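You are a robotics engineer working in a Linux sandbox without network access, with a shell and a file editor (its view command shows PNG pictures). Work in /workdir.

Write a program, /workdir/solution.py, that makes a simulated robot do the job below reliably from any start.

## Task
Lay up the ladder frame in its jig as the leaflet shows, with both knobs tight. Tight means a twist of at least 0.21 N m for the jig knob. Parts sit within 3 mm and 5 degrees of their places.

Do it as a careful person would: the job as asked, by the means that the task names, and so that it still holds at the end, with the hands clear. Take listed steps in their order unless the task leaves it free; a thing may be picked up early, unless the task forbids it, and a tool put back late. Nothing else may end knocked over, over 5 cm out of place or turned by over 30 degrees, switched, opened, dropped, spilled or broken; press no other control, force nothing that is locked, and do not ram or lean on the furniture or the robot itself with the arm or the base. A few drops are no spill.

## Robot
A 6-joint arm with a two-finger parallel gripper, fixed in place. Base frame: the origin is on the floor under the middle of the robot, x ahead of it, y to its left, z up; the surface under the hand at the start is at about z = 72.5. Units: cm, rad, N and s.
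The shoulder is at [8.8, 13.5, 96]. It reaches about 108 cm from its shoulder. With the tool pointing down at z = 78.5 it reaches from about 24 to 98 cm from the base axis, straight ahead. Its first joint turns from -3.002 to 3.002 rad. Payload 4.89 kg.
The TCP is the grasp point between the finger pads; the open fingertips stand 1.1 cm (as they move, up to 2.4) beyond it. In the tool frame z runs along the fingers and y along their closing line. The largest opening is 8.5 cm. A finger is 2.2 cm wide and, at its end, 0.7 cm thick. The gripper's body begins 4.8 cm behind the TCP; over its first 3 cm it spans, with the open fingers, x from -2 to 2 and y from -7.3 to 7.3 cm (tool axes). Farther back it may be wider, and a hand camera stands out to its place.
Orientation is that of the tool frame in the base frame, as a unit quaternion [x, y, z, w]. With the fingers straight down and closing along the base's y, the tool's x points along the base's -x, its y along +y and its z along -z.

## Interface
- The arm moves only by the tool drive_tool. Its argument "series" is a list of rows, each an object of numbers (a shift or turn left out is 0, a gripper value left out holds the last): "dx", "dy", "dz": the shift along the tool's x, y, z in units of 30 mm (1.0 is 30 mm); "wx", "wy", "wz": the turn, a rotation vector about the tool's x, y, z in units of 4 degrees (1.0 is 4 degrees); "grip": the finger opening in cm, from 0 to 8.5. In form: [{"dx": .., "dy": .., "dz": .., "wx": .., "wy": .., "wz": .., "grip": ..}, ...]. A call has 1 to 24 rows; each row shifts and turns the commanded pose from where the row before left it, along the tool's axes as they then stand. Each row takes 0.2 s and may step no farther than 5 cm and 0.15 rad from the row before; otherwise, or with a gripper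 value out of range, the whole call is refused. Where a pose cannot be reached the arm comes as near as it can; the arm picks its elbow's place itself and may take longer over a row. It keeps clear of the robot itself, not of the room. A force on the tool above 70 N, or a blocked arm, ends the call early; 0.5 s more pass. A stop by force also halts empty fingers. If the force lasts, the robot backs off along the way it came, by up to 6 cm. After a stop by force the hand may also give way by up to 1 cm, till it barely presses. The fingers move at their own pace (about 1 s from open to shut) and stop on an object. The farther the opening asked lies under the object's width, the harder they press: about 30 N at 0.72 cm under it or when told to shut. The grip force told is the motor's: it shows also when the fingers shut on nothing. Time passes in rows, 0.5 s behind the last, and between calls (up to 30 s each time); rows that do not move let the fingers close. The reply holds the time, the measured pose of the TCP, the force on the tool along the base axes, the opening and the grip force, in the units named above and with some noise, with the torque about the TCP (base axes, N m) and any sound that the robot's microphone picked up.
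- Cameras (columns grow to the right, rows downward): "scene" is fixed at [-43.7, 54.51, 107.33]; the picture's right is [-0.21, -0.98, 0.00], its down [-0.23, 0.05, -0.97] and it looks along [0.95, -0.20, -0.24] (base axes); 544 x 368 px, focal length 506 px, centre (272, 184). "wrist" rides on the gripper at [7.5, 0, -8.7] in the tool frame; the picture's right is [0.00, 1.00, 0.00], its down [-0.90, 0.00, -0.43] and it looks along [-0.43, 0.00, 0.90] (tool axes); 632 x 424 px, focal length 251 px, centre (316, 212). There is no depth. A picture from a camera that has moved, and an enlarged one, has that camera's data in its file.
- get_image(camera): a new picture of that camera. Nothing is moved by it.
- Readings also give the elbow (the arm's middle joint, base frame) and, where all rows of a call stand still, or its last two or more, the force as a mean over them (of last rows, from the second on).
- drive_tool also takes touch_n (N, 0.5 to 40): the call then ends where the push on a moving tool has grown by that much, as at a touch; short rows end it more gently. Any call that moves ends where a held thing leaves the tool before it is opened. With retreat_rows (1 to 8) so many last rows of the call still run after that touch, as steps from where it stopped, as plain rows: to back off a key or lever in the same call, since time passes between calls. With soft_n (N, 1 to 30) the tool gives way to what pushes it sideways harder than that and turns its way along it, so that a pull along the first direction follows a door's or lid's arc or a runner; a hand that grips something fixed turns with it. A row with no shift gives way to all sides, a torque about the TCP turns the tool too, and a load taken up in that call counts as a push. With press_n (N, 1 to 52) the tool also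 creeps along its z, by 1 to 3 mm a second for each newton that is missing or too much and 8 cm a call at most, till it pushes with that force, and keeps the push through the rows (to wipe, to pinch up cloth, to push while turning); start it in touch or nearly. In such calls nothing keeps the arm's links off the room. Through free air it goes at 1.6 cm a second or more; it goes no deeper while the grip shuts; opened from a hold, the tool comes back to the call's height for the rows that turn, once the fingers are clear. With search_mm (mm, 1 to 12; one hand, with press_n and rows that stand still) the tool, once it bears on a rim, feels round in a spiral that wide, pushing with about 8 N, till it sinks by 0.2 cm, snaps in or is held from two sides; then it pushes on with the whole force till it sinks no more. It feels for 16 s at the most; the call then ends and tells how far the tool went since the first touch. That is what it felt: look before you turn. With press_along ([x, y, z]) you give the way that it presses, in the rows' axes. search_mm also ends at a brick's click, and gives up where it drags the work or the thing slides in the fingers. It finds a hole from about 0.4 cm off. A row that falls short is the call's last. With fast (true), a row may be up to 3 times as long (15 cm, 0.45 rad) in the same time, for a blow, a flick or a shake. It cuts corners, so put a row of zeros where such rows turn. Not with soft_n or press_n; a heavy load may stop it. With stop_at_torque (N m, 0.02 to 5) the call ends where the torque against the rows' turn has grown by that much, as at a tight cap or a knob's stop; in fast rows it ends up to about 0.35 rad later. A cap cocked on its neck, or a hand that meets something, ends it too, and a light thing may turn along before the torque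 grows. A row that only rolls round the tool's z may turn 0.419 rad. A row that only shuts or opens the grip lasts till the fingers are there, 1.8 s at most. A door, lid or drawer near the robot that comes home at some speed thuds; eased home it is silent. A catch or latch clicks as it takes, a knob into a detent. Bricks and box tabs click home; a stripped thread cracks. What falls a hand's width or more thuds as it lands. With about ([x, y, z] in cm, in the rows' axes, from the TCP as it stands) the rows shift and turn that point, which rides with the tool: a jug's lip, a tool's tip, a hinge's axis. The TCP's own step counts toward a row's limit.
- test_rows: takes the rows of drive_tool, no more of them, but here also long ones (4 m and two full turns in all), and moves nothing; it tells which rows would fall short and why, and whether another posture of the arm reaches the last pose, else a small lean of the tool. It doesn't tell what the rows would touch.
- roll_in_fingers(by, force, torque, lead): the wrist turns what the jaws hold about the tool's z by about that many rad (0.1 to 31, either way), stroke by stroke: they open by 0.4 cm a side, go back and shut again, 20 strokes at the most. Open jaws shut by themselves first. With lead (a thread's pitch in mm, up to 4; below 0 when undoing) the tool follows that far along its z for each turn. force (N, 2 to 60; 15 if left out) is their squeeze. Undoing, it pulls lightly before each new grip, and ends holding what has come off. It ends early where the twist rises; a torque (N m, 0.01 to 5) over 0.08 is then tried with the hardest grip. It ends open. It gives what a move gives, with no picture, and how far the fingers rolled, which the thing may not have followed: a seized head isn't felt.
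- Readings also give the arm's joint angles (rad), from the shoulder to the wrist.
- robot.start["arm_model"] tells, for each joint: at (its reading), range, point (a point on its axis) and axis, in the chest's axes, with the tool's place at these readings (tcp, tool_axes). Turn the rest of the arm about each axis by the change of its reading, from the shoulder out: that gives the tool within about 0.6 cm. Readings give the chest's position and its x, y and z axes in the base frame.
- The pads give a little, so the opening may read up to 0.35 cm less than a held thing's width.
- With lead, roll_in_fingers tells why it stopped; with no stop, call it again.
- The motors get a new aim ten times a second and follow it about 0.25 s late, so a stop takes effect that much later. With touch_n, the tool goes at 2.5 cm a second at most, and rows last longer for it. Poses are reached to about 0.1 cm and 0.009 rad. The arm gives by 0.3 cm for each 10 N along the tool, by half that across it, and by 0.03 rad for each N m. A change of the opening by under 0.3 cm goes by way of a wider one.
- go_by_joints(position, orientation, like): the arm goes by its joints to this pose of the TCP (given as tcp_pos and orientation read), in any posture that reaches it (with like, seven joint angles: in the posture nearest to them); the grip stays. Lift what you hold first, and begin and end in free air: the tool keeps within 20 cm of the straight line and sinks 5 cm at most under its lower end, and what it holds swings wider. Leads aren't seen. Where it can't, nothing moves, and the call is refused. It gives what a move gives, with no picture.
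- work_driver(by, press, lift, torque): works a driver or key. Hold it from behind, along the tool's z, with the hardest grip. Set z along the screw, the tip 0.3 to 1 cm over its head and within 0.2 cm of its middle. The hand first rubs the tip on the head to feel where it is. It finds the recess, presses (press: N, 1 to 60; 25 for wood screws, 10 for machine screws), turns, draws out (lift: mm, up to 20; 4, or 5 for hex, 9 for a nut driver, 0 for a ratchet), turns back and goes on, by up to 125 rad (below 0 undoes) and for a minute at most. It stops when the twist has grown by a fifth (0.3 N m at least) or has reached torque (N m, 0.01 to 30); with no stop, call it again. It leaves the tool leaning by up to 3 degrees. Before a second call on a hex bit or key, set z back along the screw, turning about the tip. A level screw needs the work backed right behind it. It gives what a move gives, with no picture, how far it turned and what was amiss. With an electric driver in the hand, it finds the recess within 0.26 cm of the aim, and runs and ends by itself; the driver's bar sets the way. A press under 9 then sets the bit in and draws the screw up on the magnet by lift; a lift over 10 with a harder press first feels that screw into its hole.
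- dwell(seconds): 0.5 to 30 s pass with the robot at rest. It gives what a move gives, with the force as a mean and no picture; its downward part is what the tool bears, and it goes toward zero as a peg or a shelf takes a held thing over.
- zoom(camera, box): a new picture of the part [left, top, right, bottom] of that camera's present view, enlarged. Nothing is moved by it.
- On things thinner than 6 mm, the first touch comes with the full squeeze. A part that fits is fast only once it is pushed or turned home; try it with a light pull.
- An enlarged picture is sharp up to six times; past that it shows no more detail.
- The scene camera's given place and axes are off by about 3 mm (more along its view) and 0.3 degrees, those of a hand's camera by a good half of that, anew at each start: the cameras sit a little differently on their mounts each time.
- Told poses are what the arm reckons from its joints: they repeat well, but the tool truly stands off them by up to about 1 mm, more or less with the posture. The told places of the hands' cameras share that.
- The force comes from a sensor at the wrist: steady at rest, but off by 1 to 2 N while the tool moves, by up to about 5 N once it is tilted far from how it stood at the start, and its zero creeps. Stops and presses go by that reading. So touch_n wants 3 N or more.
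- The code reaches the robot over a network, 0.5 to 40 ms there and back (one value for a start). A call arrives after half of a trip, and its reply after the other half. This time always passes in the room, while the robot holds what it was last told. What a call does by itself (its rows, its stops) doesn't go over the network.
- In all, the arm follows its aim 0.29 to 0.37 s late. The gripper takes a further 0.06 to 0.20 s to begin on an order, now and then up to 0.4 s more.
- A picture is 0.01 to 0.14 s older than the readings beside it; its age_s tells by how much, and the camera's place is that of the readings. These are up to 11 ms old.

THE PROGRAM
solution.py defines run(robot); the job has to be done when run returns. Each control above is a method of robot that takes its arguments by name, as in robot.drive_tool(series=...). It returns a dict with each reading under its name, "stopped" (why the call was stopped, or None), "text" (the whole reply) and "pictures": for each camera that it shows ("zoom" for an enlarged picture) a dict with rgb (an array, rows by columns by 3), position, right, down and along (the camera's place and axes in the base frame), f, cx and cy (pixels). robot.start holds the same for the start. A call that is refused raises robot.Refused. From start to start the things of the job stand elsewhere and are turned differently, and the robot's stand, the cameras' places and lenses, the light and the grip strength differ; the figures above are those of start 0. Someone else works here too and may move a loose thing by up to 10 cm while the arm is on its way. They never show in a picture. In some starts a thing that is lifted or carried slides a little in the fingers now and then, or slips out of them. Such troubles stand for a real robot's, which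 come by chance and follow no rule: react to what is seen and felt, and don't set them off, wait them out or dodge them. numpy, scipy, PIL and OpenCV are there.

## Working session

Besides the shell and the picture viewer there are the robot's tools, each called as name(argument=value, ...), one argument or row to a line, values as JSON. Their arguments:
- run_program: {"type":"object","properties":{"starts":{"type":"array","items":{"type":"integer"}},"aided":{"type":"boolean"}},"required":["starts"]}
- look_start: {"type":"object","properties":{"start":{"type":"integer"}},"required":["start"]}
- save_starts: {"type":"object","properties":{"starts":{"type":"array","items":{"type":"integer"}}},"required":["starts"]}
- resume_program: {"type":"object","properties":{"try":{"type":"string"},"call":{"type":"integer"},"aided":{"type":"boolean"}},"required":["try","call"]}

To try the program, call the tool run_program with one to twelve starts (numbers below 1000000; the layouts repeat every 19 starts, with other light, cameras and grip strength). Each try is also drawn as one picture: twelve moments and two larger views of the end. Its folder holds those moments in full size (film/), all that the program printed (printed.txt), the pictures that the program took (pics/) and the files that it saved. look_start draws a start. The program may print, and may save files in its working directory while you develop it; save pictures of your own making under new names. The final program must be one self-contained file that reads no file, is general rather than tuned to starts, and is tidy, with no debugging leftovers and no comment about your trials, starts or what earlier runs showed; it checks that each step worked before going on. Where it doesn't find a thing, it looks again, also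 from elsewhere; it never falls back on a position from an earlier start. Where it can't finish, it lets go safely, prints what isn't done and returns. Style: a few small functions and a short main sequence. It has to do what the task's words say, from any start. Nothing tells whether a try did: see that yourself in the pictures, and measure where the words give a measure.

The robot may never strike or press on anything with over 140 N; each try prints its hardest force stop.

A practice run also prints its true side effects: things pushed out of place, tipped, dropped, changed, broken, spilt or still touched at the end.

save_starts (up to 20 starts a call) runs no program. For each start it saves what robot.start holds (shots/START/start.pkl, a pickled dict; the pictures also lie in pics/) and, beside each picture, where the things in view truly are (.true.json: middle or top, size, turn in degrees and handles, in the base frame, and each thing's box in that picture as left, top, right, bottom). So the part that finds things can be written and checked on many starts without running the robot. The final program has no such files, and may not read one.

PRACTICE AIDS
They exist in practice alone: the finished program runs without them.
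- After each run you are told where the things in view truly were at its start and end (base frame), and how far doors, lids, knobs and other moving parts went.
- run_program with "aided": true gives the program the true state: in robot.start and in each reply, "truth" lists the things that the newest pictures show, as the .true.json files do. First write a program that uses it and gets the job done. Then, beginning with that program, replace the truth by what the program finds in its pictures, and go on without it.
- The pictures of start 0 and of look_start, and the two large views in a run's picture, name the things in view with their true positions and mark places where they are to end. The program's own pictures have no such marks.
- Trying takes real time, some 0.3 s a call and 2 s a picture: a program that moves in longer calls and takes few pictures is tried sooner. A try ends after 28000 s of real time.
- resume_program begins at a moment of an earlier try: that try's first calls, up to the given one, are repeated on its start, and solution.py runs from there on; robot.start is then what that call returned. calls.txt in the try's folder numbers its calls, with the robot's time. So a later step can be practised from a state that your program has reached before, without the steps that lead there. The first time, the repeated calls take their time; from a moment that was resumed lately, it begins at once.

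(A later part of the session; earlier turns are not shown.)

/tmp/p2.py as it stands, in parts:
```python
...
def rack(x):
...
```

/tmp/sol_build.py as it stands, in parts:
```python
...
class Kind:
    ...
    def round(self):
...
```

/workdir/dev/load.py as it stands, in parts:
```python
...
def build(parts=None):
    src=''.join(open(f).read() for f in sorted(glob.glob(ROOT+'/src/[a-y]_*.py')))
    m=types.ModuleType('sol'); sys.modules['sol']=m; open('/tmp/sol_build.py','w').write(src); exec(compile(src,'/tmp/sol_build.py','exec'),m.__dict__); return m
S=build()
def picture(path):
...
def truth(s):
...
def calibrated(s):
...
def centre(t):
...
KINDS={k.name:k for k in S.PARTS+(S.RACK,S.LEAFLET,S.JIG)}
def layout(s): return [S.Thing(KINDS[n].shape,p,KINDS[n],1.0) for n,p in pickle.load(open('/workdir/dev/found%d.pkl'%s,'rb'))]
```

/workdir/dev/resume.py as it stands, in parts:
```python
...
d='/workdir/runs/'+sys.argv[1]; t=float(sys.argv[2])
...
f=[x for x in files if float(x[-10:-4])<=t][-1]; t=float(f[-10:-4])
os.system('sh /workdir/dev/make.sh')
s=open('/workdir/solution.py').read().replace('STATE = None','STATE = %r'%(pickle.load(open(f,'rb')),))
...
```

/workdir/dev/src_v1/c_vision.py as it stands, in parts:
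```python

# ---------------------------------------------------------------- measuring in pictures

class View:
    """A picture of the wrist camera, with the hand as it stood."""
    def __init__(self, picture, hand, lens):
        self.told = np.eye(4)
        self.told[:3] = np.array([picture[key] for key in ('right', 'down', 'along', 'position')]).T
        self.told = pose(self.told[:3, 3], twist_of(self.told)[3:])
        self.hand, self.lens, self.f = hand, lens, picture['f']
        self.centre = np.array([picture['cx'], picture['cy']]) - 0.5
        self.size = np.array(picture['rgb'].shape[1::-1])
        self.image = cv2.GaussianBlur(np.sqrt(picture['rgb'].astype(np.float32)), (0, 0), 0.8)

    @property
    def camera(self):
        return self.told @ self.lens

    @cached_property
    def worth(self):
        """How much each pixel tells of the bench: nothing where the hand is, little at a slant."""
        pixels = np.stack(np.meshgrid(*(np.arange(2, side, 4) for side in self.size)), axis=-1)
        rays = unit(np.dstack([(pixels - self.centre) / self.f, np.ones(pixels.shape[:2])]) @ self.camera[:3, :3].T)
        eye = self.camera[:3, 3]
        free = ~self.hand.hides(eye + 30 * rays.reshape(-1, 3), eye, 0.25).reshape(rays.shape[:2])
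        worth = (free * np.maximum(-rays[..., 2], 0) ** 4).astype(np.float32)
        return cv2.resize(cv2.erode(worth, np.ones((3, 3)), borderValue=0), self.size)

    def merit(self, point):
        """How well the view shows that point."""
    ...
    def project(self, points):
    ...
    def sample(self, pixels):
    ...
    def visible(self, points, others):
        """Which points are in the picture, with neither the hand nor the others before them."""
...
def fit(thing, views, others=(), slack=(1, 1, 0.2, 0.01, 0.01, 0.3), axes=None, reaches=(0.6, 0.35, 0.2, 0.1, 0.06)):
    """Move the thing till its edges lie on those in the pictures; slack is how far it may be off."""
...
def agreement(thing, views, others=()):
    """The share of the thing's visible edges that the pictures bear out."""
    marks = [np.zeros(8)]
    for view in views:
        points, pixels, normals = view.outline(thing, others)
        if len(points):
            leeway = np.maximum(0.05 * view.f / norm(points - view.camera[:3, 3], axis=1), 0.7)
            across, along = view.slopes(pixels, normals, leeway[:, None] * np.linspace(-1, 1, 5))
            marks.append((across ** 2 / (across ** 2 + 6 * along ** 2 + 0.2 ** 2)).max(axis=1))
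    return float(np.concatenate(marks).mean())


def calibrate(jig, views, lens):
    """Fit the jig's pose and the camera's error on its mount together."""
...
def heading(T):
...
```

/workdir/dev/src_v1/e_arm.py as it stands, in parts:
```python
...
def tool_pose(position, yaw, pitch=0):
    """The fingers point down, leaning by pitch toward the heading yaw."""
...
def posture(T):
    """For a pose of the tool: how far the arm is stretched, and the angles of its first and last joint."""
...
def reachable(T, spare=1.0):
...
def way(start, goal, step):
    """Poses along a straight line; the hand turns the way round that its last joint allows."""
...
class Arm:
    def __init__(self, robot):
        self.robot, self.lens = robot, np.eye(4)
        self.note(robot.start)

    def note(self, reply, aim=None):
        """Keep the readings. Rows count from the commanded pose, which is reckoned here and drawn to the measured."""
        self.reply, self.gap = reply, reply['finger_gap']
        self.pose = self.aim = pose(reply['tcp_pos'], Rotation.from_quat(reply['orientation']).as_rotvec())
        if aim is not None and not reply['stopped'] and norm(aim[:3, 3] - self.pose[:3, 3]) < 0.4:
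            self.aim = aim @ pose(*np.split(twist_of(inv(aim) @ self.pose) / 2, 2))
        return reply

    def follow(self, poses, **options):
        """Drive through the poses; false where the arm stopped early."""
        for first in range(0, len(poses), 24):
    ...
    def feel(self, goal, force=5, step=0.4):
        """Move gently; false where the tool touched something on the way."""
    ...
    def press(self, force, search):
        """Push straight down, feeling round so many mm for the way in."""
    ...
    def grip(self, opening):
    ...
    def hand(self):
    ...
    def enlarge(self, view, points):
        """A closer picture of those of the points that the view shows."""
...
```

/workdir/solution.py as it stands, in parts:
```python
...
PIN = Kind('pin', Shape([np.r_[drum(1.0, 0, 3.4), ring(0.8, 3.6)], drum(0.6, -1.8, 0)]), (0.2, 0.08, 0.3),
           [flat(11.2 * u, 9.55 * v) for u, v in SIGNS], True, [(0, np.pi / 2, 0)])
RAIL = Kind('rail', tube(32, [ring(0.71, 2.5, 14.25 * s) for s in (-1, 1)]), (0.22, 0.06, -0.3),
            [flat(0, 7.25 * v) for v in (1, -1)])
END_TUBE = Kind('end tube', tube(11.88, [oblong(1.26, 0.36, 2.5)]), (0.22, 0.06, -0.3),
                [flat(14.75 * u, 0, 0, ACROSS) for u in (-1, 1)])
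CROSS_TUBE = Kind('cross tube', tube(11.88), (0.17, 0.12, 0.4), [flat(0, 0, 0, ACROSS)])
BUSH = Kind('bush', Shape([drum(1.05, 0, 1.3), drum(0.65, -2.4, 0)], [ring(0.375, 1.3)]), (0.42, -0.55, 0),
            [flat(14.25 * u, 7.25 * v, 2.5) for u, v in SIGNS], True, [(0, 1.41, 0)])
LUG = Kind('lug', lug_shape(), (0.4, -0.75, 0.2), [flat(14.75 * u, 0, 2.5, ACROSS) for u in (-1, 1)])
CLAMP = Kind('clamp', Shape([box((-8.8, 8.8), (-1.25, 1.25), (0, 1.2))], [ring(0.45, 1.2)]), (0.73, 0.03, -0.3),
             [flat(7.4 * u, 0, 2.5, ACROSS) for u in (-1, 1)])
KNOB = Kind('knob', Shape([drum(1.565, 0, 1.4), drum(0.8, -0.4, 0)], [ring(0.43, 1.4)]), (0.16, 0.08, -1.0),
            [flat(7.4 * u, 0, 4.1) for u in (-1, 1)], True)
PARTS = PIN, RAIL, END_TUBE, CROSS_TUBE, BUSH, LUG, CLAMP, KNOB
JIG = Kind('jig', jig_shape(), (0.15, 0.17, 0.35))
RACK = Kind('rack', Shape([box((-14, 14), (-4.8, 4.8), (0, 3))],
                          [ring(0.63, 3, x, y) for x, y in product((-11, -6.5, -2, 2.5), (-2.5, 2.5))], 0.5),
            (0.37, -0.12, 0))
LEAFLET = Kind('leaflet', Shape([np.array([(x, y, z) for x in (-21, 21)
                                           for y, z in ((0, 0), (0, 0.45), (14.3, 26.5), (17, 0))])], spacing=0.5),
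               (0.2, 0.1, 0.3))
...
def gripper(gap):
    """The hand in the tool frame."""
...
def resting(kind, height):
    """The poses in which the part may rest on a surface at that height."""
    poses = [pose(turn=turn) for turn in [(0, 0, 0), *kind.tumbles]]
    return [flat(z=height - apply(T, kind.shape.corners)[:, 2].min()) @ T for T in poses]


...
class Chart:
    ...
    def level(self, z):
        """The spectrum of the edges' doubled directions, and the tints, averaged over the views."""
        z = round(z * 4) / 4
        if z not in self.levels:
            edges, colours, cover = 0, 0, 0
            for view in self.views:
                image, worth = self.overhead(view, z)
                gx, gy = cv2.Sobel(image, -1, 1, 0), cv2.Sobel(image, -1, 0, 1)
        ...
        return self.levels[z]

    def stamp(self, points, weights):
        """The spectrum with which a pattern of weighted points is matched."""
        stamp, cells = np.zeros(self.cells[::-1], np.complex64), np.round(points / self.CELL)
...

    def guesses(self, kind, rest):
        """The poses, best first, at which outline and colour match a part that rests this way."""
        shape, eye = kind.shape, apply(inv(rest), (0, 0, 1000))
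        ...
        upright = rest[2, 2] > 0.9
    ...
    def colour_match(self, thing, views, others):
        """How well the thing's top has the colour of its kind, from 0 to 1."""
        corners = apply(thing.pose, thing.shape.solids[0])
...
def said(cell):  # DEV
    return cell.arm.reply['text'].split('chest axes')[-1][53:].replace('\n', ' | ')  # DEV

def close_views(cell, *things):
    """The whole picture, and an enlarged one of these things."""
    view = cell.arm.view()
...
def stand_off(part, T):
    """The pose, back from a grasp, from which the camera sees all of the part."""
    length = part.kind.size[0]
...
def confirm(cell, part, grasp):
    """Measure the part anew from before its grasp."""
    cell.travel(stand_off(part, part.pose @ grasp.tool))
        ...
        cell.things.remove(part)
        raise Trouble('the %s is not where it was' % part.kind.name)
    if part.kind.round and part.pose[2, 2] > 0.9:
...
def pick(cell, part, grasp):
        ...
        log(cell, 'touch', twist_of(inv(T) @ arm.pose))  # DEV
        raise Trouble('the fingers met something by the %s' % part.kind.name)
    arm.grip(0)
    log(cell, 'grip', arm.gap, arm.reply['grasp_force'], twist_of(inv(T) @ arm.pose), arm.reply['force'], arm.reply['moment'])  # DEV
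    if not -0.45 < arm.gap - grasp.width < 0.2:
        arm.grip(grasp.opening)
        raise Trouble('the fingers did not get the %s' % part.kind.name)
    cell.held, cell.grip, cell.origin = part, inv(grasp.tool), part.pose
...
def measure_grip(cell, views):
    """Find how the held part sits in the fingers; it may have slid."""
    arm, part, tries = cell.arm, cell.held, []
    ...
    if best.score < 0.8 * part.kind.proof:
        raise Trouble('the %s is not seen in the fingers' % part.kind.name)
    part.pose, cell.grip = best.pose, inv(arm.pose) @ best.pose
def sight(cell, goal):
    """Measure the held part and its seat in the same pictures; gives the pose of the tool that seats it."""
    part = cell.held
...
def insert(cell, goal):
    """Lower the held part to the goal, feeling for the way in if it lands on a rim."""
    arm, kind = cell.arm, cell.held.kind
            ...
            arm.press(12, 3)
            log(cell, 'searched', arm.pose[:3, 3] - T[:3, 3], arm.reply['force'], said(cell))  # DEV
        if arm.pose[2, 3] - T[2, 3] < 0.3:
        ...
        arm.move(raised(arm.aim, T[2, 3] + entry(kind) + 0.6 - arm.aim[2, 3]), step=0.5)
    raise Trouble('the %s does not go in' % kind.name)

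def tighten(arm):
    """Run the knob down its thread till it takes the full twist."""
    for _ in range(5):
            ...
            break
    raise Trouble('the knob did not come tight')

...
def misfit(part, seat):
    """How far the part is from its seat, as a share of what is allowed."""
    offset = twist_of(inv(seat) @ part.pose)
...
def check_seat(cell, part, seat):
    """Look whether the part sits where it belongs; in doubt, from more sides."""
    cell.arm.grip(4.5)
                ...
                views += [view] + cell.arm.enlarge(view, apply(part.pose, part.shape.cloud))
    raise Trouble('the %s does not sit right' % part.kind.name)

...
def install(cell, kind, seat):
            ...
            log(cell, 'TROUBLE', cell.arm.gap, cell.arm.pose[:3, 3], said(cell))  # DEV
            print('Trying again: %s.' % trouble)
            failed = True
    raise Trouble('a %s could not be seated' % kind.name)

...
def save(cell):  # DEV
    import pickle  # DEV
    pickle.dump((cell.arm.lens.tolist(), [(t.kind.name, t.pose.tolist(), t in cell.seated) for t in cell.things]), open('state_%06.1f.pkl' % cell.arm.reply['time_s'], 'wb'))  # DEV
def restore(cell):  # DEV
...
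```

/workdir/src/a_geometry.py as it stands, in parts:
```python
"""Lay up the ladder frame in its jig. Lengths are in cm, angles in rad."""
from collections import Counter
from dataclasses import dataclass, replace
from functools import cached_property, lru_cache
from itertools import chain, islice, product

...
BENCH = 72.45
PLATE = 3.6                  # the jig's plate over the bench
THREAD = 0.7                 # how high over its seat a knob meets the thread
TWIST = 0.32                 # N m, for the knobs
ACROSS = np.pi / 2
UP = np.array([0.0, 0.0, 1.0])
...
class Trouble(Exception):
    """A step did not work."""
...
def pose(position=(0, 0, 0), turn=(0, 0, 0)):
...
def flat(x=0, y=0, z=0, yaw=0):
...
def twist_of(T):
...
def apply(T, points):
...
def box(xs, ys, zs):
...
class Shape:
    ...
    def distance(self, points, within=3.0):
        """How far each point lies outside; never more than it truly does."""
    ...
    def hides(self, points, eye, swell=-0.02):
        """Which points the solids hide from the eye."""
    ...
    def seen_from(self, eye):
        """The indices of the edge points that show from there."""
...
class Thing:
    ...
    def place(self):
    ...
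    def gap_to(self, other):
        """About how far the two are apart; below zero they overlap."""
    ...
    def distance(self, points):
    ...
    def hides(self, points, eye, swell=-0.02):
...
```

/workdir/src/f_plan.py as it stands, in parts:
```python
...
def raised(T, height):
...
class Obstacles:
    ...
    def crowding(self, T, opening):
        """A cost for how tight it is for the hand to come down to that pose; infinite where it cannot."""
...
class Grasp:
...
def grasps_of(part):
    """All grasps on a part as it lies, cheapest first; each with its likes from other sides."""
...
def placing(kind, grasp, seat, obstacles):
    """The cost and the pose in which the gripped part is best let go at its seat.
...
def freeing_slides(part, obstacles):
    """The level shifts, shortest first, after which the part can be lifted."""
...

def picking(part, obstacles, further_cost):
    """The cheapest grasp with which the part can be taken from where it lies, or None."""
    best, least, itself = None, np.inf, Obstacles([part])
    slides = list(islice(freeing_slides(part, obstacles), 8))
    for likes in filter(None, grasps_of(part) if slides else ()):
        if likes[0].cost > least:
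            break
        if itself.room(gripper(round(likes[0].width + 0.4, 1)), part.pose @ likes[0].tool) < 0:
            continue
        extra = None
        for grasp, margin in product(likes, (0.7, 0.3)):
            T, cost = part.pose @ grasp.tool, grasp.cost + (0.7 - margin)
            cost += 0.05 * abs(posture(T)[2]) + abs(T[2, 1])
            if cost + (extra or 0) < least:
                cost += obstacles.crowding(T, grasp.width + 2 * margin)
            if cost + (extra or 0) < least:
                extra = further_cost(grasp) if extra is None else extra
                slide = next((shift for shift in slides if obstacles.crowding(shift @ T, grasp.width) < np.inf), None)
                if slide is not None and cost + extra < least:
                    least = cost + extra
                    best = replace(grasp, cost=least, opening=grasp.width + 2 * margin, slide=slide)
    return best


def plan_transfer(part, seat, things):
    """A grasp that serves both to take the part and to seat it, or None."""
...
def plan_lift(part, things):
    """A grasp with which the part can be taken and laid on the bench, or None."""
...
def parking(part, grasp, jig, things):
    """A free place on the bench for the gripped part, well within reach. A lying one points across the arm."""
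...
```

```bash
cd /workdir && python - <<'E'
p='src/f_plan.py'; s=open(p).read()
a=s.index('def picking'); b=s.index('def plan_transfer')
s=s[:a]+'''def picking(part, obstacles, further_cost):
    """The cheapest grasp with which the part can be taken from where it lies, or None."""
    best, least, itself = None, np.inf, Obstacles([part])
    slides = list(islice(freeing_slides(part, obstacles), 8))
    for likes in filter(None, grasps_of(part) if slides else ()):
        if likes[0].cost > least:
            break
        if itself.room(gripper(round(likes[0].width + 0.4, 1)), part.pose @ likes[0].tool) < 0:
            continue
        extra = None
        for grasp, margin in product(likes, (0.7, 0.3)):
            T, cost = part.pose @ grasp.tool, grasp.cost + (0.7 - margin)
            cost += 0.05 * abs(posture(T)[2]) + abs(T[2, 1])
            if cost + (extra or 0) < least:
                cost += obstacles.crowding(T, grasp.width + 2 * margin)
            if cost + (extra or 0) < least and obstacles.crowding(T, grasp.width) < np.inf:
                extra = further_cost(grasp) if extra is None else extra
                slide = next((shift for shift in slides if obstacles.crowding(shift @ T, grasp.width) < np.inf), None)
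                if slide is not None and cost + extra < least:
                    least = cost + extra
                    best = replace(grasp, cost=least, opening=grasp.width + 2 * margin, slide=slide)
    return best


'''+s[b:]
open(p,'w').write(s)

p='src/e_arm.py'; s=open(p).read()
s=s.replace('''            self.aim = aim @ pose(*np.split(twist_of(inv(aim) @ self.pose) / 2, 2))
        return reply
''','''            self.aim = aim @ pose(*np.split(twist_of(inv(aim) @ self.pose) / 2, 2))
        if 'left the tool' in (reply['stopped'] or ''):
            raise Trouble('the part slipped out of the fingers')
        return reply
''')
s=s.replace("        self.note(robot.start)\n","        self.note({**robot.start, 'stopped': None})\n")
open(p,'w').write(s)

p='src/c_vision.py'; s=open(p).read()
s=s.replace('''        self.image = cv2.GaussianBlur(np.sqrt(picture['rgb'].astype(np.float32)), (0, 0), 0.8)
''','''        self.image = cv2.GaussianBlur(np.sqrt(picture['rgb'].astype(np.float32)), (0, 0), 0.8)
        self.unexplained = np.ones(self.size[::-1], np.float32)

    def without(self, things):
        """The same view, in which the edges of these things do not count."""
        view, mask = copy(self), np.ones(self.size[::-1], np.uint8)
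        for thing in things:
            points, pixels, normals = self.outline(thing, things)
            scales = self.f / norm(points - self.camera[:3, 3], axis=1)
            for pixel, half, scale in zip(pixels, 0.2 * normals[:, ::-1] * (-1, 1), scales):
                ends = np.round([pixel - half * scale, pixel + half * scale]).astype(int)
                cv2.line(mask, *ends.tolist(), 0, max(2, int(0.16 * scale)))
        view.unexplained = mask.astype(np.float32)
        return view
''')
s=s.replace('''            marks.append((across ** 2 / (across ** 2 + 6 * along ** 2 + 0.2 ** 2)).max(axis=1))
''','''            mark = (across ** 2 / (across ** 2 + 6 * along ** 2 + 0.2 ** 2)).max(axis=1)
            marks.append(mark * (0.4 + 0.6 * view.unexplained[tuple(pixels.round().astype(int).T[::-1])]))
''')
open(p,'w').write(s)

p='src/a_geometry.py'; s=open(p).read()
s=s.replace("from collections import Counter\n","from collections import Counter\nfrom copy import copy\n")
open(p,'w').write(s)
E
cat > src/d_detect.py <<'E'


# ---------------------------------------------------------------- finding things

def tint_of(rooted):
    red, green, blue = np.moveaxis(np.log(rooted ** 2 + 8), -1, 0)
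    return np.stack([red - green, blue - green, green], axis=-1)


def likeness(tint, kind):
    spread = np.array([0.12, 0.1, 0.4]) + 0.25 * np.abs(kind.tint)
    return np.exp(-0.5 * np.sum(((tint - kind.tint) / spread) ** 2, axis=-1))


def resting(kind, height):
    """The poses in which the part may rest on a surface at that height."""
    poses = [pose(turn=turn) for turn in [(0, 0, 0), *kind.tumbles]]
    return [flat(z=height - apply(T, kind.shape.corners)[:, 2].min()) @ T for T in poses]


def best_views(thing, views, count=5):
    return sorted(views, key=lambda view: -view.merit(thing.place))[:count]


def is_apart(thing, others):
    return all(thing.gap_to(other) > (-0.2 if other.kind is thing.kind else -0.45) for other in others)


def is_borne(thing, others):
    """Whether the thing rests on the bench or against one of the others."""
    height = apply(thing.pose, thing.shape.corners)[:, 2].min() - BENCH
    return height > -0.3 and min([height] + [thing.gap_to(other) for other in others]) < 0.35


def refit(part, views, others):
    """The best of many fits of a part that may lean any way; one that rests level is preferred."""
    axis = part.pose[:3, 2 * part.kind.round]
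    middle = flat(*apply(part.pose, part.shape.middles[0]), np.arctan2(axis[1], axis[0]))
    fits = [fit(replace(part), views, others, (1, 1, 0.5, 0.001, 0.001, 0.2))]
    fits[0].score += 0.03
    for tilt, roll in product(np.array([0, -1, 1, -2, 2]) * (0.15 if part.kind.size[0] > 5 else 0.3), (0, -0.4, 0.4)):
        guess = replace(part, pose=middle @ pose(turn=(roll, tilt, 0)) @ inv(middle) @ part.pose)
        fits.append(fit(guess, views, others, (1, 1, 1, 0.2, 0.2, 0.2), reaches=(1.0, 0.6, 0.35, 0.2, 0.1, 0.06)))
    fits.sort(key=lambda thing: -thing.score)
    return next((thing for thing in fits if is_apart(thing, others) and is_borne(thing, others)), replace(part, score=0))


class Chart:
    """An area of the bench as the views show it from above, at any height, less the known things."""
    CELL = 0.2

    def __init__(self, views, frame, size, known):
        self.views, self.known, self.levels = [view.without(known) for view in views], list(known), {}
        self.cells = [fft.next_fast_len(int(side / self.CELL)) for side in size]
        self.frame = frame @ flat(*(-self.CELL / 2 * np.array(self.cells)))
        tints = np.vstack([tint_of(view.image[:300:4, ::4]).reshape(-1, 3) for view in views])
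        self.bench = np.median(tints[(tints[:, 0] < -0.08) & (tints[:, 1] < -0.02)], axis=0)

    def overhead(self, view, z):
        """The view laid on the level z, how much each cell of it is worth, and where its edges count."""
        local = (inv(view.camera) @ self.frame @ flat(z=z))[:3, [0, 1, 3]] * (self.CELL, self.CELL, 1)
        warp = np.array([[view.f, 0, view.centre[0]], [0, view.f, view.centre[1]], [0, 0, 1]]) @ local
        image, worth, new = (cv2.warpPerspective(layer, warp, self.cells, flags=cv2.INTER_LINEAR | cv2.WARP_INVERSE_MAP)
                             for layer in (view.image, view.worth, view.unexplained))
        shown = (worth[2::5, 2::5] > 0).astype(np.float32)
        rows, columns = np.nonzero(shown)
        points = apply(self.frame, np.c_[(5 * np.c_[columns, rows] + 2) * self.CELL, np.full(len(rows), z)])
        for screen in self.known:
            if screen.kind not in PARTS:
                shown[rows, columns] *= ~screen.hides(points, view.camera[:3, 3], -0.3)
        return image, worth * cv2.resize(shown, self.cells), new

    def level(self, z):
        """The spectrum of the edges' doubled directions, and the tints, averaged over the views."""
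        z = round(z * 2) / 2
        if z not in self.levels:
            edges, colours, cover = 0, 0, 0
            for view in self.views:
                image, worth, new = self.overhead(view, z)
                gx, gy = cv2.Sobel(image, -1, 1, 0), cv2.Sobel(image, -1, 0, 1)
                xx, yy, xy = (cv2.transform(term, np.ones((1, 3))) for term in (gx * gx, gy * gy, gx * gy))
                edges = edges + (xx - yy + 2j * xy) * (worth * new / (xx + yy + 12))
                colours, cover = colours + image * worth[..., None], cover + worth
            self.levels[z] = fft.fft2(edges / (cover + 0.1)), tint_of(colours / (cover[..., None] + 1e-6)) - self.bench
        return self.levels[z]

    def stamp(self, points, weights):
        """The spectrum with which a pattern of weighted points is matched."""
        stamp, cells = np.zeros(self.cells[::-1], np.complex64), np.round(points / self.CELL)
        np.add.at(stamp, (cells.imag.astype(int) % len(stamp), cells.real.astype(int) % len(stamp.T)), weights)
        return fft.fft2(stamp).conj() / np.float32(abs(weights).sum())

    def guesses(self, kind, rest):
        """The poses, best first, at which outline and colour match a part that rests this way."""
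        shape, eye = kind.shape, apply(inv(rest), (0, 0, 1000))
        index = shape.seen_from(eye)
        points, along = apply(rest, shape.points[index]), (shape.along[index] @ rest[:2, :3].T) @ (1, 1j)
        height = points[:, 2].min() if kind is LEAFLET else np.average(points[:, 2], weights=abs(along))
        keep = (abs(points[:, 2] - height) < 1.2) & (abs(along) > 0.01)
        outline, along = points[keep, :2] @ (1, 1j), along[keep]
        grid = box(*(np.arange(side.min(), side.max(), self.CELL) for side in points.T[:2]), [-1])
        inside = grid[shape.hides(apply(inv(rest), grid), eye, -0.12), :2] @ (1, 1j)
        upright = abs(rest[2, 2]) > 0.9
        span = np.pi if kind is not LEAFLET and (upright or not kind.stem) else 2 * np.pi
        turns = 1 if upright and kind.round else int(span * abs(outline).max() / 0.7) + 8
        edges, tints = self.level(height)
        colours = fft.fft2(likeness(tints, kind).astype(np.float32))
        best, yaws = np.zeros((2, *self.cells[::-1]), np.float32)
        for yaw in np.arange(turns) * span / turns:
            spin = np.exp(1j * yaw)
            by_edges = fft.ifft2(edges * self.stamp(outline * spin, -(along * spin) ** 2 / abs(along))).real
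            match = by_edges * (0.2 + fft.ifft2(colours * self.stamp(inside * spin, np.ones(len(inside)))).real)
            yaws[match > best] = yaw
            best = np.maximum(best, match)
        rows, columns = np.nonzero((best == cv2.dilate(best, np.ones((7, 7)))) & (best > 0.05))
        for r, c in sorted(zip(rows, columns), key=lambda cell: -best[cell])[:40]:
            yield Thing(shape, self.frame @ flat(c * self.CELL, r * self.CELL, 0, yaws[r, c]) @ rest, kind, best[r, c])

    def matches(self, kind, count, heights, places=()):
        """Where a thing of that kind may be: so many guesses for each way of resting, and the given places."""
        guesses = [Thing(kind.shape, T, kind) for T in places]
        for rest in (rest for height in heights for rest in resting(kind, height)):
            guesses += islice((guess for guess in self.guesses(kind, rest) if is_apart(guess, self.known)), count)
        for thing in guesses:
            views = best_views(thing, self.views)
            reaches = (3, 2, 1.2, 0.6, 0.3) if kind is LEAFLET else (0.6, 0.35, 0.2, 0.1)
            fit(thing, views, self.known, (2, 2, 0.003, 0.0003, 0.0003, 0.2), reaches=reaches)
            thing.score *= 0.4 + 0.6 * self.colour_match(thing, views)
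        return guesses

    def colour_match(self, thing, views):
        """How well the thing's top has the colour of its kind, from 0 to 1."""
        corners = apply(thing.pose, thing.shape.solids[0])
        top = corners[corners[:, 2] > corners[:, 2].max() - 0.7]
        points = np.vstack([top + share * (top.mean(axis=0) - top) for share in (0.2, 0.35, 0.5)]) + 0.05 * UP
        marks = [np.zeros(1)]
        for view in views:
            shown = points[view.visible(points, self.known)]
            if len(shown):
                marks.append(likeness(tint_of(view.sample(view.project(shown)[None]))[0] - self.bench, thing.kind))
        return min(1.0, np.concatenate(marks).mean() / 0.5) if thing.kind is not LEAFLET else 1.0
E
cat > src/g_cell.py <<'E'


# ---------------------------------------------------------------- getting about and looking

STOCK = [LEAFLET, RACK] + [kind for kind in PARTS for _ in kind.seats]
GROUPS = (LEAFLET, RACK), (RAIL, CLAMP, CROSS_TUBE, END_TUBE), (LUG, KNOB, BUSH, PIN)
SURVEY = [(-20, -12), (-44, -12), (-46, 4), (-42, 17), (-21, 14), (0, 12), (20, 16), (40, 17), (42, 2), (42, -13),
          (21, -13), (21, 1), (0, -15)]
LEDGES = 0, 1.2, 2.5, 3, PLATE, PLATE + 1.3, PLATE + 2.5, PLATE + 3.7      # the heights at which a part may land


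class Cell:
    """The arm, and what is known of the things around it."""

    def __init__(self, robot):
        self.arm = Arm(robot)
        self.jig, self.things, self.seated = None, [], []
        self.held = self.grip = None        # the held part, and its pose in the tool frame
        self.spot = None                    # where the last step took place
        self.turns = cycle((0, 0.6, -0.6, 1.2, -1.2))

    def others(self, *parts):
        return [thing for thing in self.things if thing not in (*parts, self.held)]

    def loose(self, kind=None):
        return [thing for thing in self.others(*self.seated) if thing.kind in PARTS and kind in (None, thing.kind)]

    def missing(self):
        return Counter(STOCK) - Counter(thing.kind for thing in self.things)

    def room(self, obstacles, T):
        room = obstacles.room(self.arm.hand().shape, T, 2)
        return room if self.held is None else min(room, obstacles.room(self.held.shape, T @ self.grip, 2))

    def arch(self, poses):
        """The poses, raised so that the hand and what it holds pass clear of all that is known."""
        obstacles, heights, steps = Obstacles(self.others()), [], np.arange(len(poses))
        for T in poses:
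            lowest = T[2, 3] - 16 if self.held is None else apply(T @ self.grip, self.held.shape.corners)[:, 2].min() - 1.5
            lifts = max(0, BENCH - lowest) + np.arange(0, 40, 0.75)
            heights.append(T[2, 3] + next((lift for lift in lifts if self.room(obstacles, raised(T, lift)) > 1.5), 40))
        heights = (heights - 1.2 * np.maximum(abs(steps[:, None] - steps) - 1, 0)).max(axis=1)
        return [raised(T, height - T[2, 3]) for T, height in zip(poses, heights)]

    def travel(self, goal):
        """Go up, across and down to the goal; where the straight way is out of reach, by way of the jig."""
        start, step = self.arm.aim, 4.0 if self.held is None else 2.5
        middle = goal.copy()
        middle[:2, 3] = apply(self.jig.pose, (0, -8, 0))[:2] if self.jig else 0.9 * goal[:2, 3]
        for stops in (start, goal), (start, middle, goal):
            poses = self.arch([start] + [T for a, b in zip(stops, stops[1:]) for T in way(a, b, step)])
            if all(reachable(T, 0) for T in poses):
                return self.arm.move(*poses, goal, step=step + 0.8)
        raise Trouble('no free way for the arm')

    def look(self, point, distance=35, turn=0, lean=-0.2):
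        """A picture of that place from above, with the hand turned so far from the arm's heading; or none."""
        obstacles = Obstacles(self.others())
        for pitch in sorted(np.arange(-0.6, 0.9, 0.05), key=lambda pitch: abs(pitch - lean)):
            T = tool_pose((0, 0, 0), np.arctan2(point[1], point[0]) + turn, pitch)
            T[:3, 3] = point - apply(T, (7.5 - 0.24 * distance, 0, 0.97 * distance - 8.7))
            if reachable(T) and self.room(obstacles, T) > 1.9:
                self.travel(T)
                return [self.arm.view()]
        return []

    def look_closely(self, part, turn):
        """A slanting picture of the part, and an enlarged one."""
        views = self.look(apply(part.pose, part.shape.middles[0]), 22 + part.kind.size[0] / 2, turn, 0.1)
        return views and views + self.arm.enlarge(views[0], apply(part.pose, part.shape.cloud))

    def find_jig(self):
        """Find the jig and set the camera right by it. Its frame has y away from the robot."""
        self.arm.grip(8.5)
        self.arm.move(raised(self.arm.aim, max(0, BENCH + 38 - self.arm.aim[2, 3])))
        ahead, views = np.arctan2(*self.arm.pose[1::-1, 3]), []
        for bearing in ahead + np.array([0, 0.6, -0.6, 1.2, -1.2]):
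            self.arm.move(flat(yaw=bearing) @ tool_pose((50, 0, BENCH + 45), 0, -0.15))
            views.append(self.arm.view())
            matches = Chart(views, flat(yaw=bearing) @ flat(55, 0, BENCH), (110, 130), []).matches(JIG, 4, [0])
            for jig in sorted(matches, key=lambda jig: -jig.score)[:1]:
                if jig.score > 0.5:
                    yaw = heading(jig.pose) + np.pi * (jig.pose[:2, 1] @ jig.place[:2] < 0)
                    jig.pose = flat(*jig.place[:2], BENCH + PLATE, yaw)
                    near = [view for u, v, turn in ((0, -3, 0), (-8, 0, -1.4), (8, 0, 1.4))
                            for view in self.look(apply(jig.pose, (u, v, 0)), 32, turn)]
                    calibrate(jig, near, self.arm.lens)
                    if jig.score > 0.7:
                        self.jig, self.things, self.spot = jig, [jig], jig.place
                        return near
        raise Trouble('the jig is not to be seen')

    def survey(self):
        turn = next(self.turns) / 2
        return [view for u, v in SURVEY for view in self.look(apply(self.jig.pose, (u, v, -PLATE)), 36, turn)]

    def nests(self, kind):
        """The places made for a part of that kind."""
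        slots = [rack.pose @ flat(x, 0, 3, ACROSS) for rack in self.things if rack.kind is RACK for x in (7, 11.5)]
        return [self.jig.pose @ seat for seat in kind.seats] + slots * (kind is LUG)

    def matches(self, views, group, heights, middle=None):
        """The matches, best first, for the missing things of the group: about a point, or all over the bench."""
        frame, size = (self.jig.pose @ flat(-2, 8, -PLATE), (132, 76)) if middle is None else (
            flat(*middle[:2], BENCH, heading(self.jig.pose)), (64, 64))
        wanted = {kind: count for kind, count in self.missing().items() if kind in group}
        chart = Chart(views, frame, size, self.things) if wanted else None
        found = [thing for kind, count in wanted.items()
                 for thing in chart.matches(kind, count + 3, heights(kind) if kind in PARTS else [0], self.nests(kind))]
        return sorted(found, key=lambda thing: -thing.score)

    def explore(self):
        """Find the jig, and the things that stand about it."""
        views = self.find_jig() + self.survey()
        calibrate(self.jig, views, self.arm.lens)
        for group in GROUPS:
            for thing in self.matches(views, group, lambda kind: [0, 1.2] if kind is PIN else [0]):
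                if self.missing()[thing.kind] and thing.score > thing.kind.proof and is_apart(thing, self.things):
                    self.things.append(thing)

    def take_stock(self, views, middle=None):
        """Forget the loose things that the views belie; find the missing, and make sure of each from close by."""
        for thing in self.others(self.jig, *self.seated):
            shown = [view for view in best_views(thing, views) if view.merit(thing.place) > 3]
            if len(shown) > 1 and agreement(thing, shown, self.things) < thing.kind.proof:
                log(self, 'forget', thing.kind.name, agreement(thing, shown, self.things))  # DEV
                self.things.remove(thing)
        for group in GROUPS:
            tried = []
            for thing in self.matches(views, group, lambda kind: LEDGES, middle):
                alike = [other for other in tried if other.kind is thing.kind]
                if self.missing()[thing.kind] and thing.score > 0.25 and len(alike) < 5 and is_apart(thing, self.things + alike):
                    tried.append(thing)
                    log(self, 'match', thing.kind.name, thing.score, twist_of(inv(self.jig.pose) @ thing.pose))  # DEV
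                    if thing.kind in PARTS:
                        close = self.look_closely(thing, -1.1) + self.look_closely(thing, 1.1)
                        thing = refit(thing, [view.without(self.things) for view in close + best_views(thing, views, 2)], self.things)
                    log(self, '  close', thing.score, twist_of(inv(self.jig.pose) @ thing.pose), thing.pose[2, :3])  # DEV
                    if thing.score > thing.kind.proof:
                        self.things.append(thing)

    def search(self):
        """Look for what is missing: first where the last step took place, then all over the bench."""
        self.arm.grip(8.5)
        turn = next(self.turns)
        views = [view for angle in turn + np.array([0, 2.1, -2.1])
                 for view in self.look(np.r_[self.spot[:2] + 8 * flat(yaw=angle)[:2, 0], BENCH + 2], 31, turn)]
        keep(self, views)  # DEV
        self.take_stock(views, self.spot)
        if self.missing():
            views += self.survey()
            keep(self, views)  # DEV
            self.take_stock(views)
E
cat > src/h_job.py <<'E'


# ---------------------------------------------------------------- handling the parts

def close_views(cell, *things):
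    """The whole picture, and an enlarged one of these things."""
    view = cell.arm.view()
    return [view] + cell.arm.enlarge(view, np.vstack([apply(thing.pose, thing.shape.cloud) for thing in things]))


def stand_off(part, T):
    """The pose, back from a grasp, from which the camera sees all of the part."""
    length = part.kind.size[0]
    back = T @ flat(0.15 * length * (length > 5), 0, -6.5 - 0.6 * length - part.kind.size[2] / 2)
    return back if reachable(back, 0.3) else raised(T, 12)


def confirm(cell, part, grasp):
    """Measure the part anew from before its grasp."""
    cell.travel(stand_off(part, part.pose @ grasp.tool))
    seen = fit(replace(part), close_views(cell, part), cell.others(part), (0.6, 0.6, 0.01, 0.001, 0.001, 0.15))
    log(cell, 'seen', part.kind.name, seen.score, twist_of(inv(part.pose) @ seen.pose), 'grasp', grasp.cost, grasp.width, twist_of(inv(cell.jig.pose) @ part.pose @ grasp.tool))  # DEV
    if seen.score < part.kind.proof:
        cell.things.remove(part)
        raise Trouble('the %s is not where it was' % part.kind.name)
    spin = heading(inv(seen.pose) @ part.pose) * part.kind.round
    part.pose = seen.pose @ flat(yaw=spin)


def take(cell, part, grasp):
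    """Grip the part."""
    arm, cell.spot = cell.arm, part.place.copy()
    arm.grip(max(grasp.opening, 4.5))
    confirm(cell, part, grasp)
    T = part.pose @ grasp.tool
    arm.grip(grasp.opening)
    arm.move(raised(T, 4.5), step=2.5)
    if not arm.feel(T, 7) and norm(arm.pose[:3, 3] - T[:3, 3]) > 0.3:
        log(cell, 'touch', twist_of(inv(T) @ arm.pose))  # DEV
        cell.things.remove(part)
        raise Trouble('the fingers met something by the %s' % part.kind.name)
    arm.grip(0)
    log(cell, 'grip', arm.gap, arm.reply['grasp_force'], twist_of(inv(T) @ arm.pose), arm.reply['force'], arm.reply['moment'])  # DEV
    if not -0.45 < arm.gap - grasp.width < 0.25:
        arm.grip(grasp.opening)
        cell.things.remove(part)
        raise Trouble('the fingers did not get the %s' % part.kind.name)
    cell.held, cell.grip = part, inv(grasp.tool)


def lift(cell, grasp):
    """Lift the gripped part free; false where it holds fast."""
    arm, start = cell.arm, cell.arm.aim
    if grasp.slide[:2, 3].any():
        arm.feel(raised(grasp.slide @ arm.aim, 0.2), 15)
    free = arm.feel(raised(arm.aim, 0.8 + cell.held.kind.stem), 18, 0.5)
    if not free:
        log(cell, 'FAST', arm.pose[:3, 3] - start[:3, 3], arm.reply['force'])  # DEV
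        arm.move(start, step=0.5)
    return free


def let_go(cell):
    arm, cell.held = cell.arm, None
    if arm.reply['grasp_force'] > 5:
        arm.grip(arm.gap + 0.95)
    arm.move(arm.aim @ flat(z=-4), step=1)


def measure_grip(cell, views):
    """Find how the held part sits in the fingers; it may have slid."""
    arm, part, others = cell.arm, cell.held, cell.others()
    part.pose = arm.pose @ cell.grip
    best = fit(replace(part), views, others, (0.06, 0.06, 0.01, 0.01, 0.01, 0.01), views[0].camera)
    first = best.score  # DEV
    if best.score < 0.7 or norm(best.place - part.place) > 0.15:
        best.score += 0.02
        for tilt, shift in product((0, -0.25, 0.25), (0, 0.8)):
            guess = replace(part, pose=arm.pose @ pose((0, 0, shift), (0, tilt, 0)) @ cell.grip)
            fit(guess, views, others, (0.4, 0.06, 0.3, 0.02, 0.15, 0.02), arm.pose)
            best = max(best, guess, key=lambda thing: thing.score)
    log(cell, 'in hand', first, best.score, twist_of(inv(arm.pose) @ best.pose @ inv(cell.grip)), arm.gap, arm.reply['force'], arm.reply['moment'])  # DEV
    if best.score < 0.8 * part.kind.proof or arm.gap < 0.2:
        raise Trouble('the %s is not seen in the fingers' % part.kind.name)
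    part.pose, cell.grip = best.pose, inv(arm.pose) @ best.pose


def sight(cell, goal):
    """Measure the held part and its seat in the same pictures; gives the pose of the tool that seats it."""
    part = cell.held
    part.pose = cell.arm.pose @ cell.grip
    views = close_views(cell, part, Thing(part.shape, goal))
    measure_grip(cell, views)
    hosts = [thing for thing in cell.seated if part.kind in (BUSH, LUG) and thing.kind in (RAIL, END_TUBE)]
    host = min(hosts, key=lambda thing: thing.distance(goal[None, :3, 3])[0], default=cell.jig)
    seen = fit(replace(host), views, cell.others(host) + [part], (0.2, 0.2, 0.05, 0.002, 0.002, 0.004),
               reaches=(0.3, 0.15, 0.08, 0.05))
    log(cell, 'host', seen.score, (seen.pose @ inv(host.pose) @ goal)[:3, 3] - goal[:3, 3])  # DEV
    goal = seen.pose @ inv(host.pose) @ goal
    return goal @ flat(yaw=heading(inv(goal) @ part.pose) * part.kind.round) @ inv(cell.grip)


def entry(kind):
    """How high over its goal the part may first touch something."""
    return {RAIL: 3.7, END_TUBE: 2.6, CROSS_TUBE: 2.6, CLAMP: 2.7, KNOB: 1.5 - THREAD}.get(kind, kind.stem)


def insert(cell, goal):
    """Lower the held part to the goal, feeling for the way in if it lands on a rim."""
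    arm, kind = cell.arm, cell.held.kind
    cell.travel(raised(goal @ inv(cell.grip), entry(kind) + 1.7))
    T = sight(cell, goal)
    for _ in range(4):
        arm.move(raised(T, entry(kind) + 0.6), step=0.5)
        T = sight(cell, goal)
        arm.move(raised(T, entry(kind) + 0.35), step=0.5)
        arm.feel(raised(T, -0.3), 6, 0.3)
        log(cell, 'down', arm.pose[:3, 3] - T[:3, 3], arm.reply['force'], arm.reply['moment'])  # DEV
        if arm.pose[2, 3] - T[2, 3] > 0.3:
            arm.press(12, 3)
            log(cell, 'searched', arm.pose[:3, 3] - T[:3, 3], arm.reply['force'], said(cell))  # DEV
        if arm.pose[2, 3] - T[2, 3] < 0.42:
            return
        arm.move(raised(arm.aim, max(0, T[2, 3] + entry(kind) + 0.6 - arm.aim[2, 3])), step=0.5)
    raise Trouble('the %s does not go in' % kind.name)


def tighten(arm):
    """Run the knob down its thread till it takes the full twist."""
    for _ in range(6):
        stopped = arm.note(arm.robot.roll_in_fingers(by=31, force=15, torque=TWIST, lead=1.25))['stopped']
        log(arm, 'rolled', arm.pose[:3, 3], arm.gap, arm.reply['moment'], said(arm))  # DEV
        if stopped and 'torque' in stopped:
            return
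        if stopped:
            break
    raise Trouble('the knob did not come tight')


def set_down(cell, grasp):
    """Put the held part on a free place of the bench."""
    arm, part = cell.arm, cell.held
    goal = parking(part, grasp, cell.jig, cell.things)
    T = goal @ grasp.tool
    cell.travel(raised(T, 2))
    arm.feel(raised(T, -0.2), 5, 0.25)
    log(cell, 'parked', twist_of(inv(cell.jig.pose) @ goal), arm.pose[:3, 3] - T[:3, 3], arm.reply['force'])  # DEV
    part.pose, cell.spot = max((goal @ like for like in part.kind.likes), key=lambda lie: lie[2, 2]), goal[:3, 3]
    let_go(cell)


def misfit(part, seat):
    """How far the part is from its seat, as a share of what is allowed."""
    offset = min((inv(seat) @ part.pose @ like for like in part.kind.likes), key=lambda T: -np.trace(T))
    turn = np.arccos(min(1, offset[2, 2])) if part.kind.round else norm(twist_of(offset)[3:])
    return max(norm(offset[:3, 3]) / 0.3, turn / np.radians(5))


def check_seat(cell, part, seat):
    """Look whether the part sits where it belongs; in doubt, from more sides."""
    cell.arm.grip(4.5)
    cell.travel(stand_off(part, cell.arm.aim @ flat(z=4)))
    views = close_views(cell, part)
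    for turn in (1.3, -1.3, None):
        fit(part, views, cell.others(), (0.3, 0.3, 0.3, 0.03, 0.03, 0.05))
        log(cell, 'PLACED', part.kind.name, part.score, misfit(part, seat), twist_of(inv(seat) @ part.pose))  # DEV
        if part.score > part.kind.proof and misfit(part, seat) < (0.75 if turn else 0.95):
            return cell.seated.append(part)
        if turn:
            views += cell.look_closely(part, turn)
    cell.things.remove(part)
    raise Trouble('the %s does not sit right' % part.kind.name)


def transfer(cell, part, grasp, seat):
    """Bring the part to its seat. A knob that already holds on its stud is only tightened."""
    goal = placing(part.kind, grasp, seat, Obstacles(cell.others(part)))[1]
    take(cell, part, grasp)
    if lift(cell, grasp):
        insert(cell, goal)
    elif part.kind is not KNOB or norm((part.place - seat[:3, 3])[:2]) > 0.4:
        let_go(cell)
        raise Trouble('the %s holds fast' % part.kind.name)
    part.pose, cell.held, cell.spot = seat, None, seat[:3, 3]
    if part.kind is KNOB:
        tighten(cell.arm)
    let_go(cell)
    check_seat(cell, part, seat)


def make_way(cell, parts):
    """Move one of these parts, or one that blocks it, to a free place."""
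    blockers = (other for part in parts for other in sorted(cell.loose(), key=part.gap_to)
                if other is not part and part.gap_to(other) < 3 and plan_lift(part, cell.others(other)))
    for part in chain(parts, blockers):
        grasp = plan_lift(part, cell.things)
        if grasp:
            take(cell, part, grasp)
            if lift(cell, grasp):
                return set_down(cell, grasp)
            let_go(cell)
    cell.things = cell.others(*parts)
    raise Trouble('no part for the next seat can be taken')


def lies_on_jig(part, jig):
    points = apply(inv(jig.pose) @ part.pose, part.shape.skin)
    return np.any((abs(points[:, 0]) < 18.2) & (abs(points[:, 1]) < 11.7) & (points[:, 2] > -0.3))


def advance(cell, kind, seat):
    """One step toward filling the seat; true once it is filled. What lies astray on the jig goes first."""
    parts = [part for part in cell.loose() if lies_on_jig(part, cell.jig)] or cell.loose(kind)
    plans = []
    for part in parts:
        grasp = part.kind is kind and plan_transfer(part, seat, cell.things)
        plans += [(part, grasp)] if grasp else []
        if grasp and grasp.cost < 0.5:
            break
    if plans:
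        transfer(cell, *min(plans, key=lambda plan: plan[1].cost), seat)
    else:
        make_way(cell, parts)
    return bool(plans)


def empty_hand(cell):
    """After a failed step: go up, and put aside what is still held."""
    arm, part = cell.arm, cell.held
    if part is not None and (arm.gap < 0.2 or 'left the tool' in (arm.reply['stopped'] or '')):
        cell.things.remove(part)
        cell.held, cell.spot = None, arm.pose[:3, 3]
    if cell.held is None:
        let_go(cell)
    else:
        arm.feel(raised(arm.aim, 2), 18)
        set_down(cell, Grasp(inv(cell.grip), arm.gap))


def install(cell, kind, seat):
    """Fill one seat, starting anew whenever a step fails."""
    failed = False
    save(cell)  # DEV
    for _ in range(12):
        try:
            if failed:
                empty_hand(cell)
                cell.search()
            failed = False
            if advance(cell, kind, seat):
                return
        except Trouble as trouble:
            log(cell, 'TROUBLE', trouble, cell.arm.gap, cell.arm.pose[:3, 3], said(cell))  # DEV
            print('Trying again: %s.' % trouble)
            failed = True
    raise Trouble('a %s could not be seated' % kind.name)


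def withdraw(cell):
    """Leave with an empty hand, clear of the work."""
    try:
        if cell.held is not None:
            empty_hand(cell)
        cell.arm.move(raised(cell.arm.aim, max(0, BENCH + 22 - cell.arm.aim[2, 3])), step=2)
    except (Trouble, cell.arm.robot.Refused) as trouble:
        print('The hand could not get clear: %s.' % trouble)


def run(robot):
    cell = Cell(robot)
    seats = [(kind, seat) for kind in PARTS for seat in kind.seats]
    try:
        if restore(cell): seats = seats[len(cell.seated):]  # DEV
        else:  # DEV
          cell.explore()
        log(cell, 'missing', [k.name for k in cell.missing()], twist_of(cell.jig.pose), twist_of(cell.arm.lens))  # DEV
        while seats:
            install(cell, seats[0][0], cell.jig.pose @ seats[0][1])
            seats.pop(0)
    except (Trouble, robot.Refused) as trouble:
        print('Stopped: %s.' % trouble)
    withdraw(cell)
    print('Not done: %s.' % ', '.join(kind.name for kind, _ in seats) if seats else 'The frame is laid up and clamped.')
    print('sim time', cell.arm.reply['time_s'])  # DEV
E
cat > dev/x_dev.py <<'E'


import pickle
np.set_printoptions(suppress=True, linewidth=200)
STATE = None
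def log(cell, *words):
    arm = getattr(cell, 'arm', cell)
    with open('log.txt', 'a') as f:
        print('%4.0f' % arm.reply['time_s'], *[np.round(w, 2) if isinstance(w, (float, np.ndarray)) else w for w in words], file=f)
def said(cell):
    return getattr(cell, 'arm', cell).reply['text'].split('chest axes')[-1].split(']]')[-1].replace('\n', ' | ')
def state(cell):
    return cell.arm.lens.tolist(), [(t.kind.name, t.pose.tolist(), t in cell.seated) for t in cell.things]
def save(cell):
    pickle.dump(state(cell), open('state_%06.1f.pkl' % cell.arm.reply['time_s'], 'wb'))
def keep(cell, views):
    pickle.dump((state(cell), cell.spot, len(views), TRUTH[-len(views):]), open('search_%06.1f.pkl' % cell.arm.reply['time_s'], 'wb'))
def restore(cell):
    if STATE is None or cell.arm.reply['time_s'] < 1: return False
    kinds = {k.name: k for k in PARTS + (JIG, RACK, LEAFLET)}
    cell.arm.lens[:] = STATE[0]
    cell.things = [Thing(kinds[n].shape, np.array(T), kinds[n], 1.0) for n, T, _ in STATE[1]]
    cell.seated = [t for t, row in zip(cell.things, STATE[1]) if row[2]]
    cell.jig = cell.things[0]; cell.spot = cell.jig.place
    return True
TRUTH = []
def _view(self):
    reply = self.robot.get_image(camera='wrist')
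    TRUTH.append(reply.get('truth'))
    return View(reply['pictures']['wrist'], self.hand(), self.lens)
Arm.view = _view
E
cat > dev/x_drop.py <<'E'


DROPS = {}
RNG = np.random.default_rng(SEED)
_travel, _move = Cell.travel, Arm.move
def travel(self, goal):
    part = self.held
    key = len(self.seated)
    if part is None or DROPS.get(key, 0) >= 1 or part.kind.name not in DROP_KINDS or not lies_on_jig(Thing(part.shape, goal @ self.grip), self.jig):
        return _travel(self, goal)
    DROPS[key] = DROPS.get(key, 0) + 1
    def move(*goals, step=4.0):
        arm = self.arm
        del arm.move
        poses = [arm.aim]
        for g in goals: poses += way(poses[-1], g, step)
        poses = poses[1:]
        safe = [i for i, T in enumerate(poses) if apply(inv(self.jig.pose), T[:3, 3])[1] > -17]
        k = int(RNG.choice(safe[len(safe) // 3:]))
        if k > 20:
            arm.follow(poses[:k - 20]); poses = poses[k - 20:]; k = 20
        rows = []
        for before, after in zip([arm.aim, *poses], poses[:k + 3]):
            rows.append(dict(zip(('dx', 'dy', 'dz', 'wx', 'wy', 'wz'), (twist_of(inv(before) @ after) / np.repeat((3, np.radians(4)), 3)).tolist())))
        rows[k]['grip'] = min(8.5, arm.gap + 2.5)
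        arm.note(arm.robot.drive_tool(series=rows))
        log(self, 'DROPPED', part.kind.name, twist_of(inv(self.jig.pose) @ poses[k] @ self.grip))
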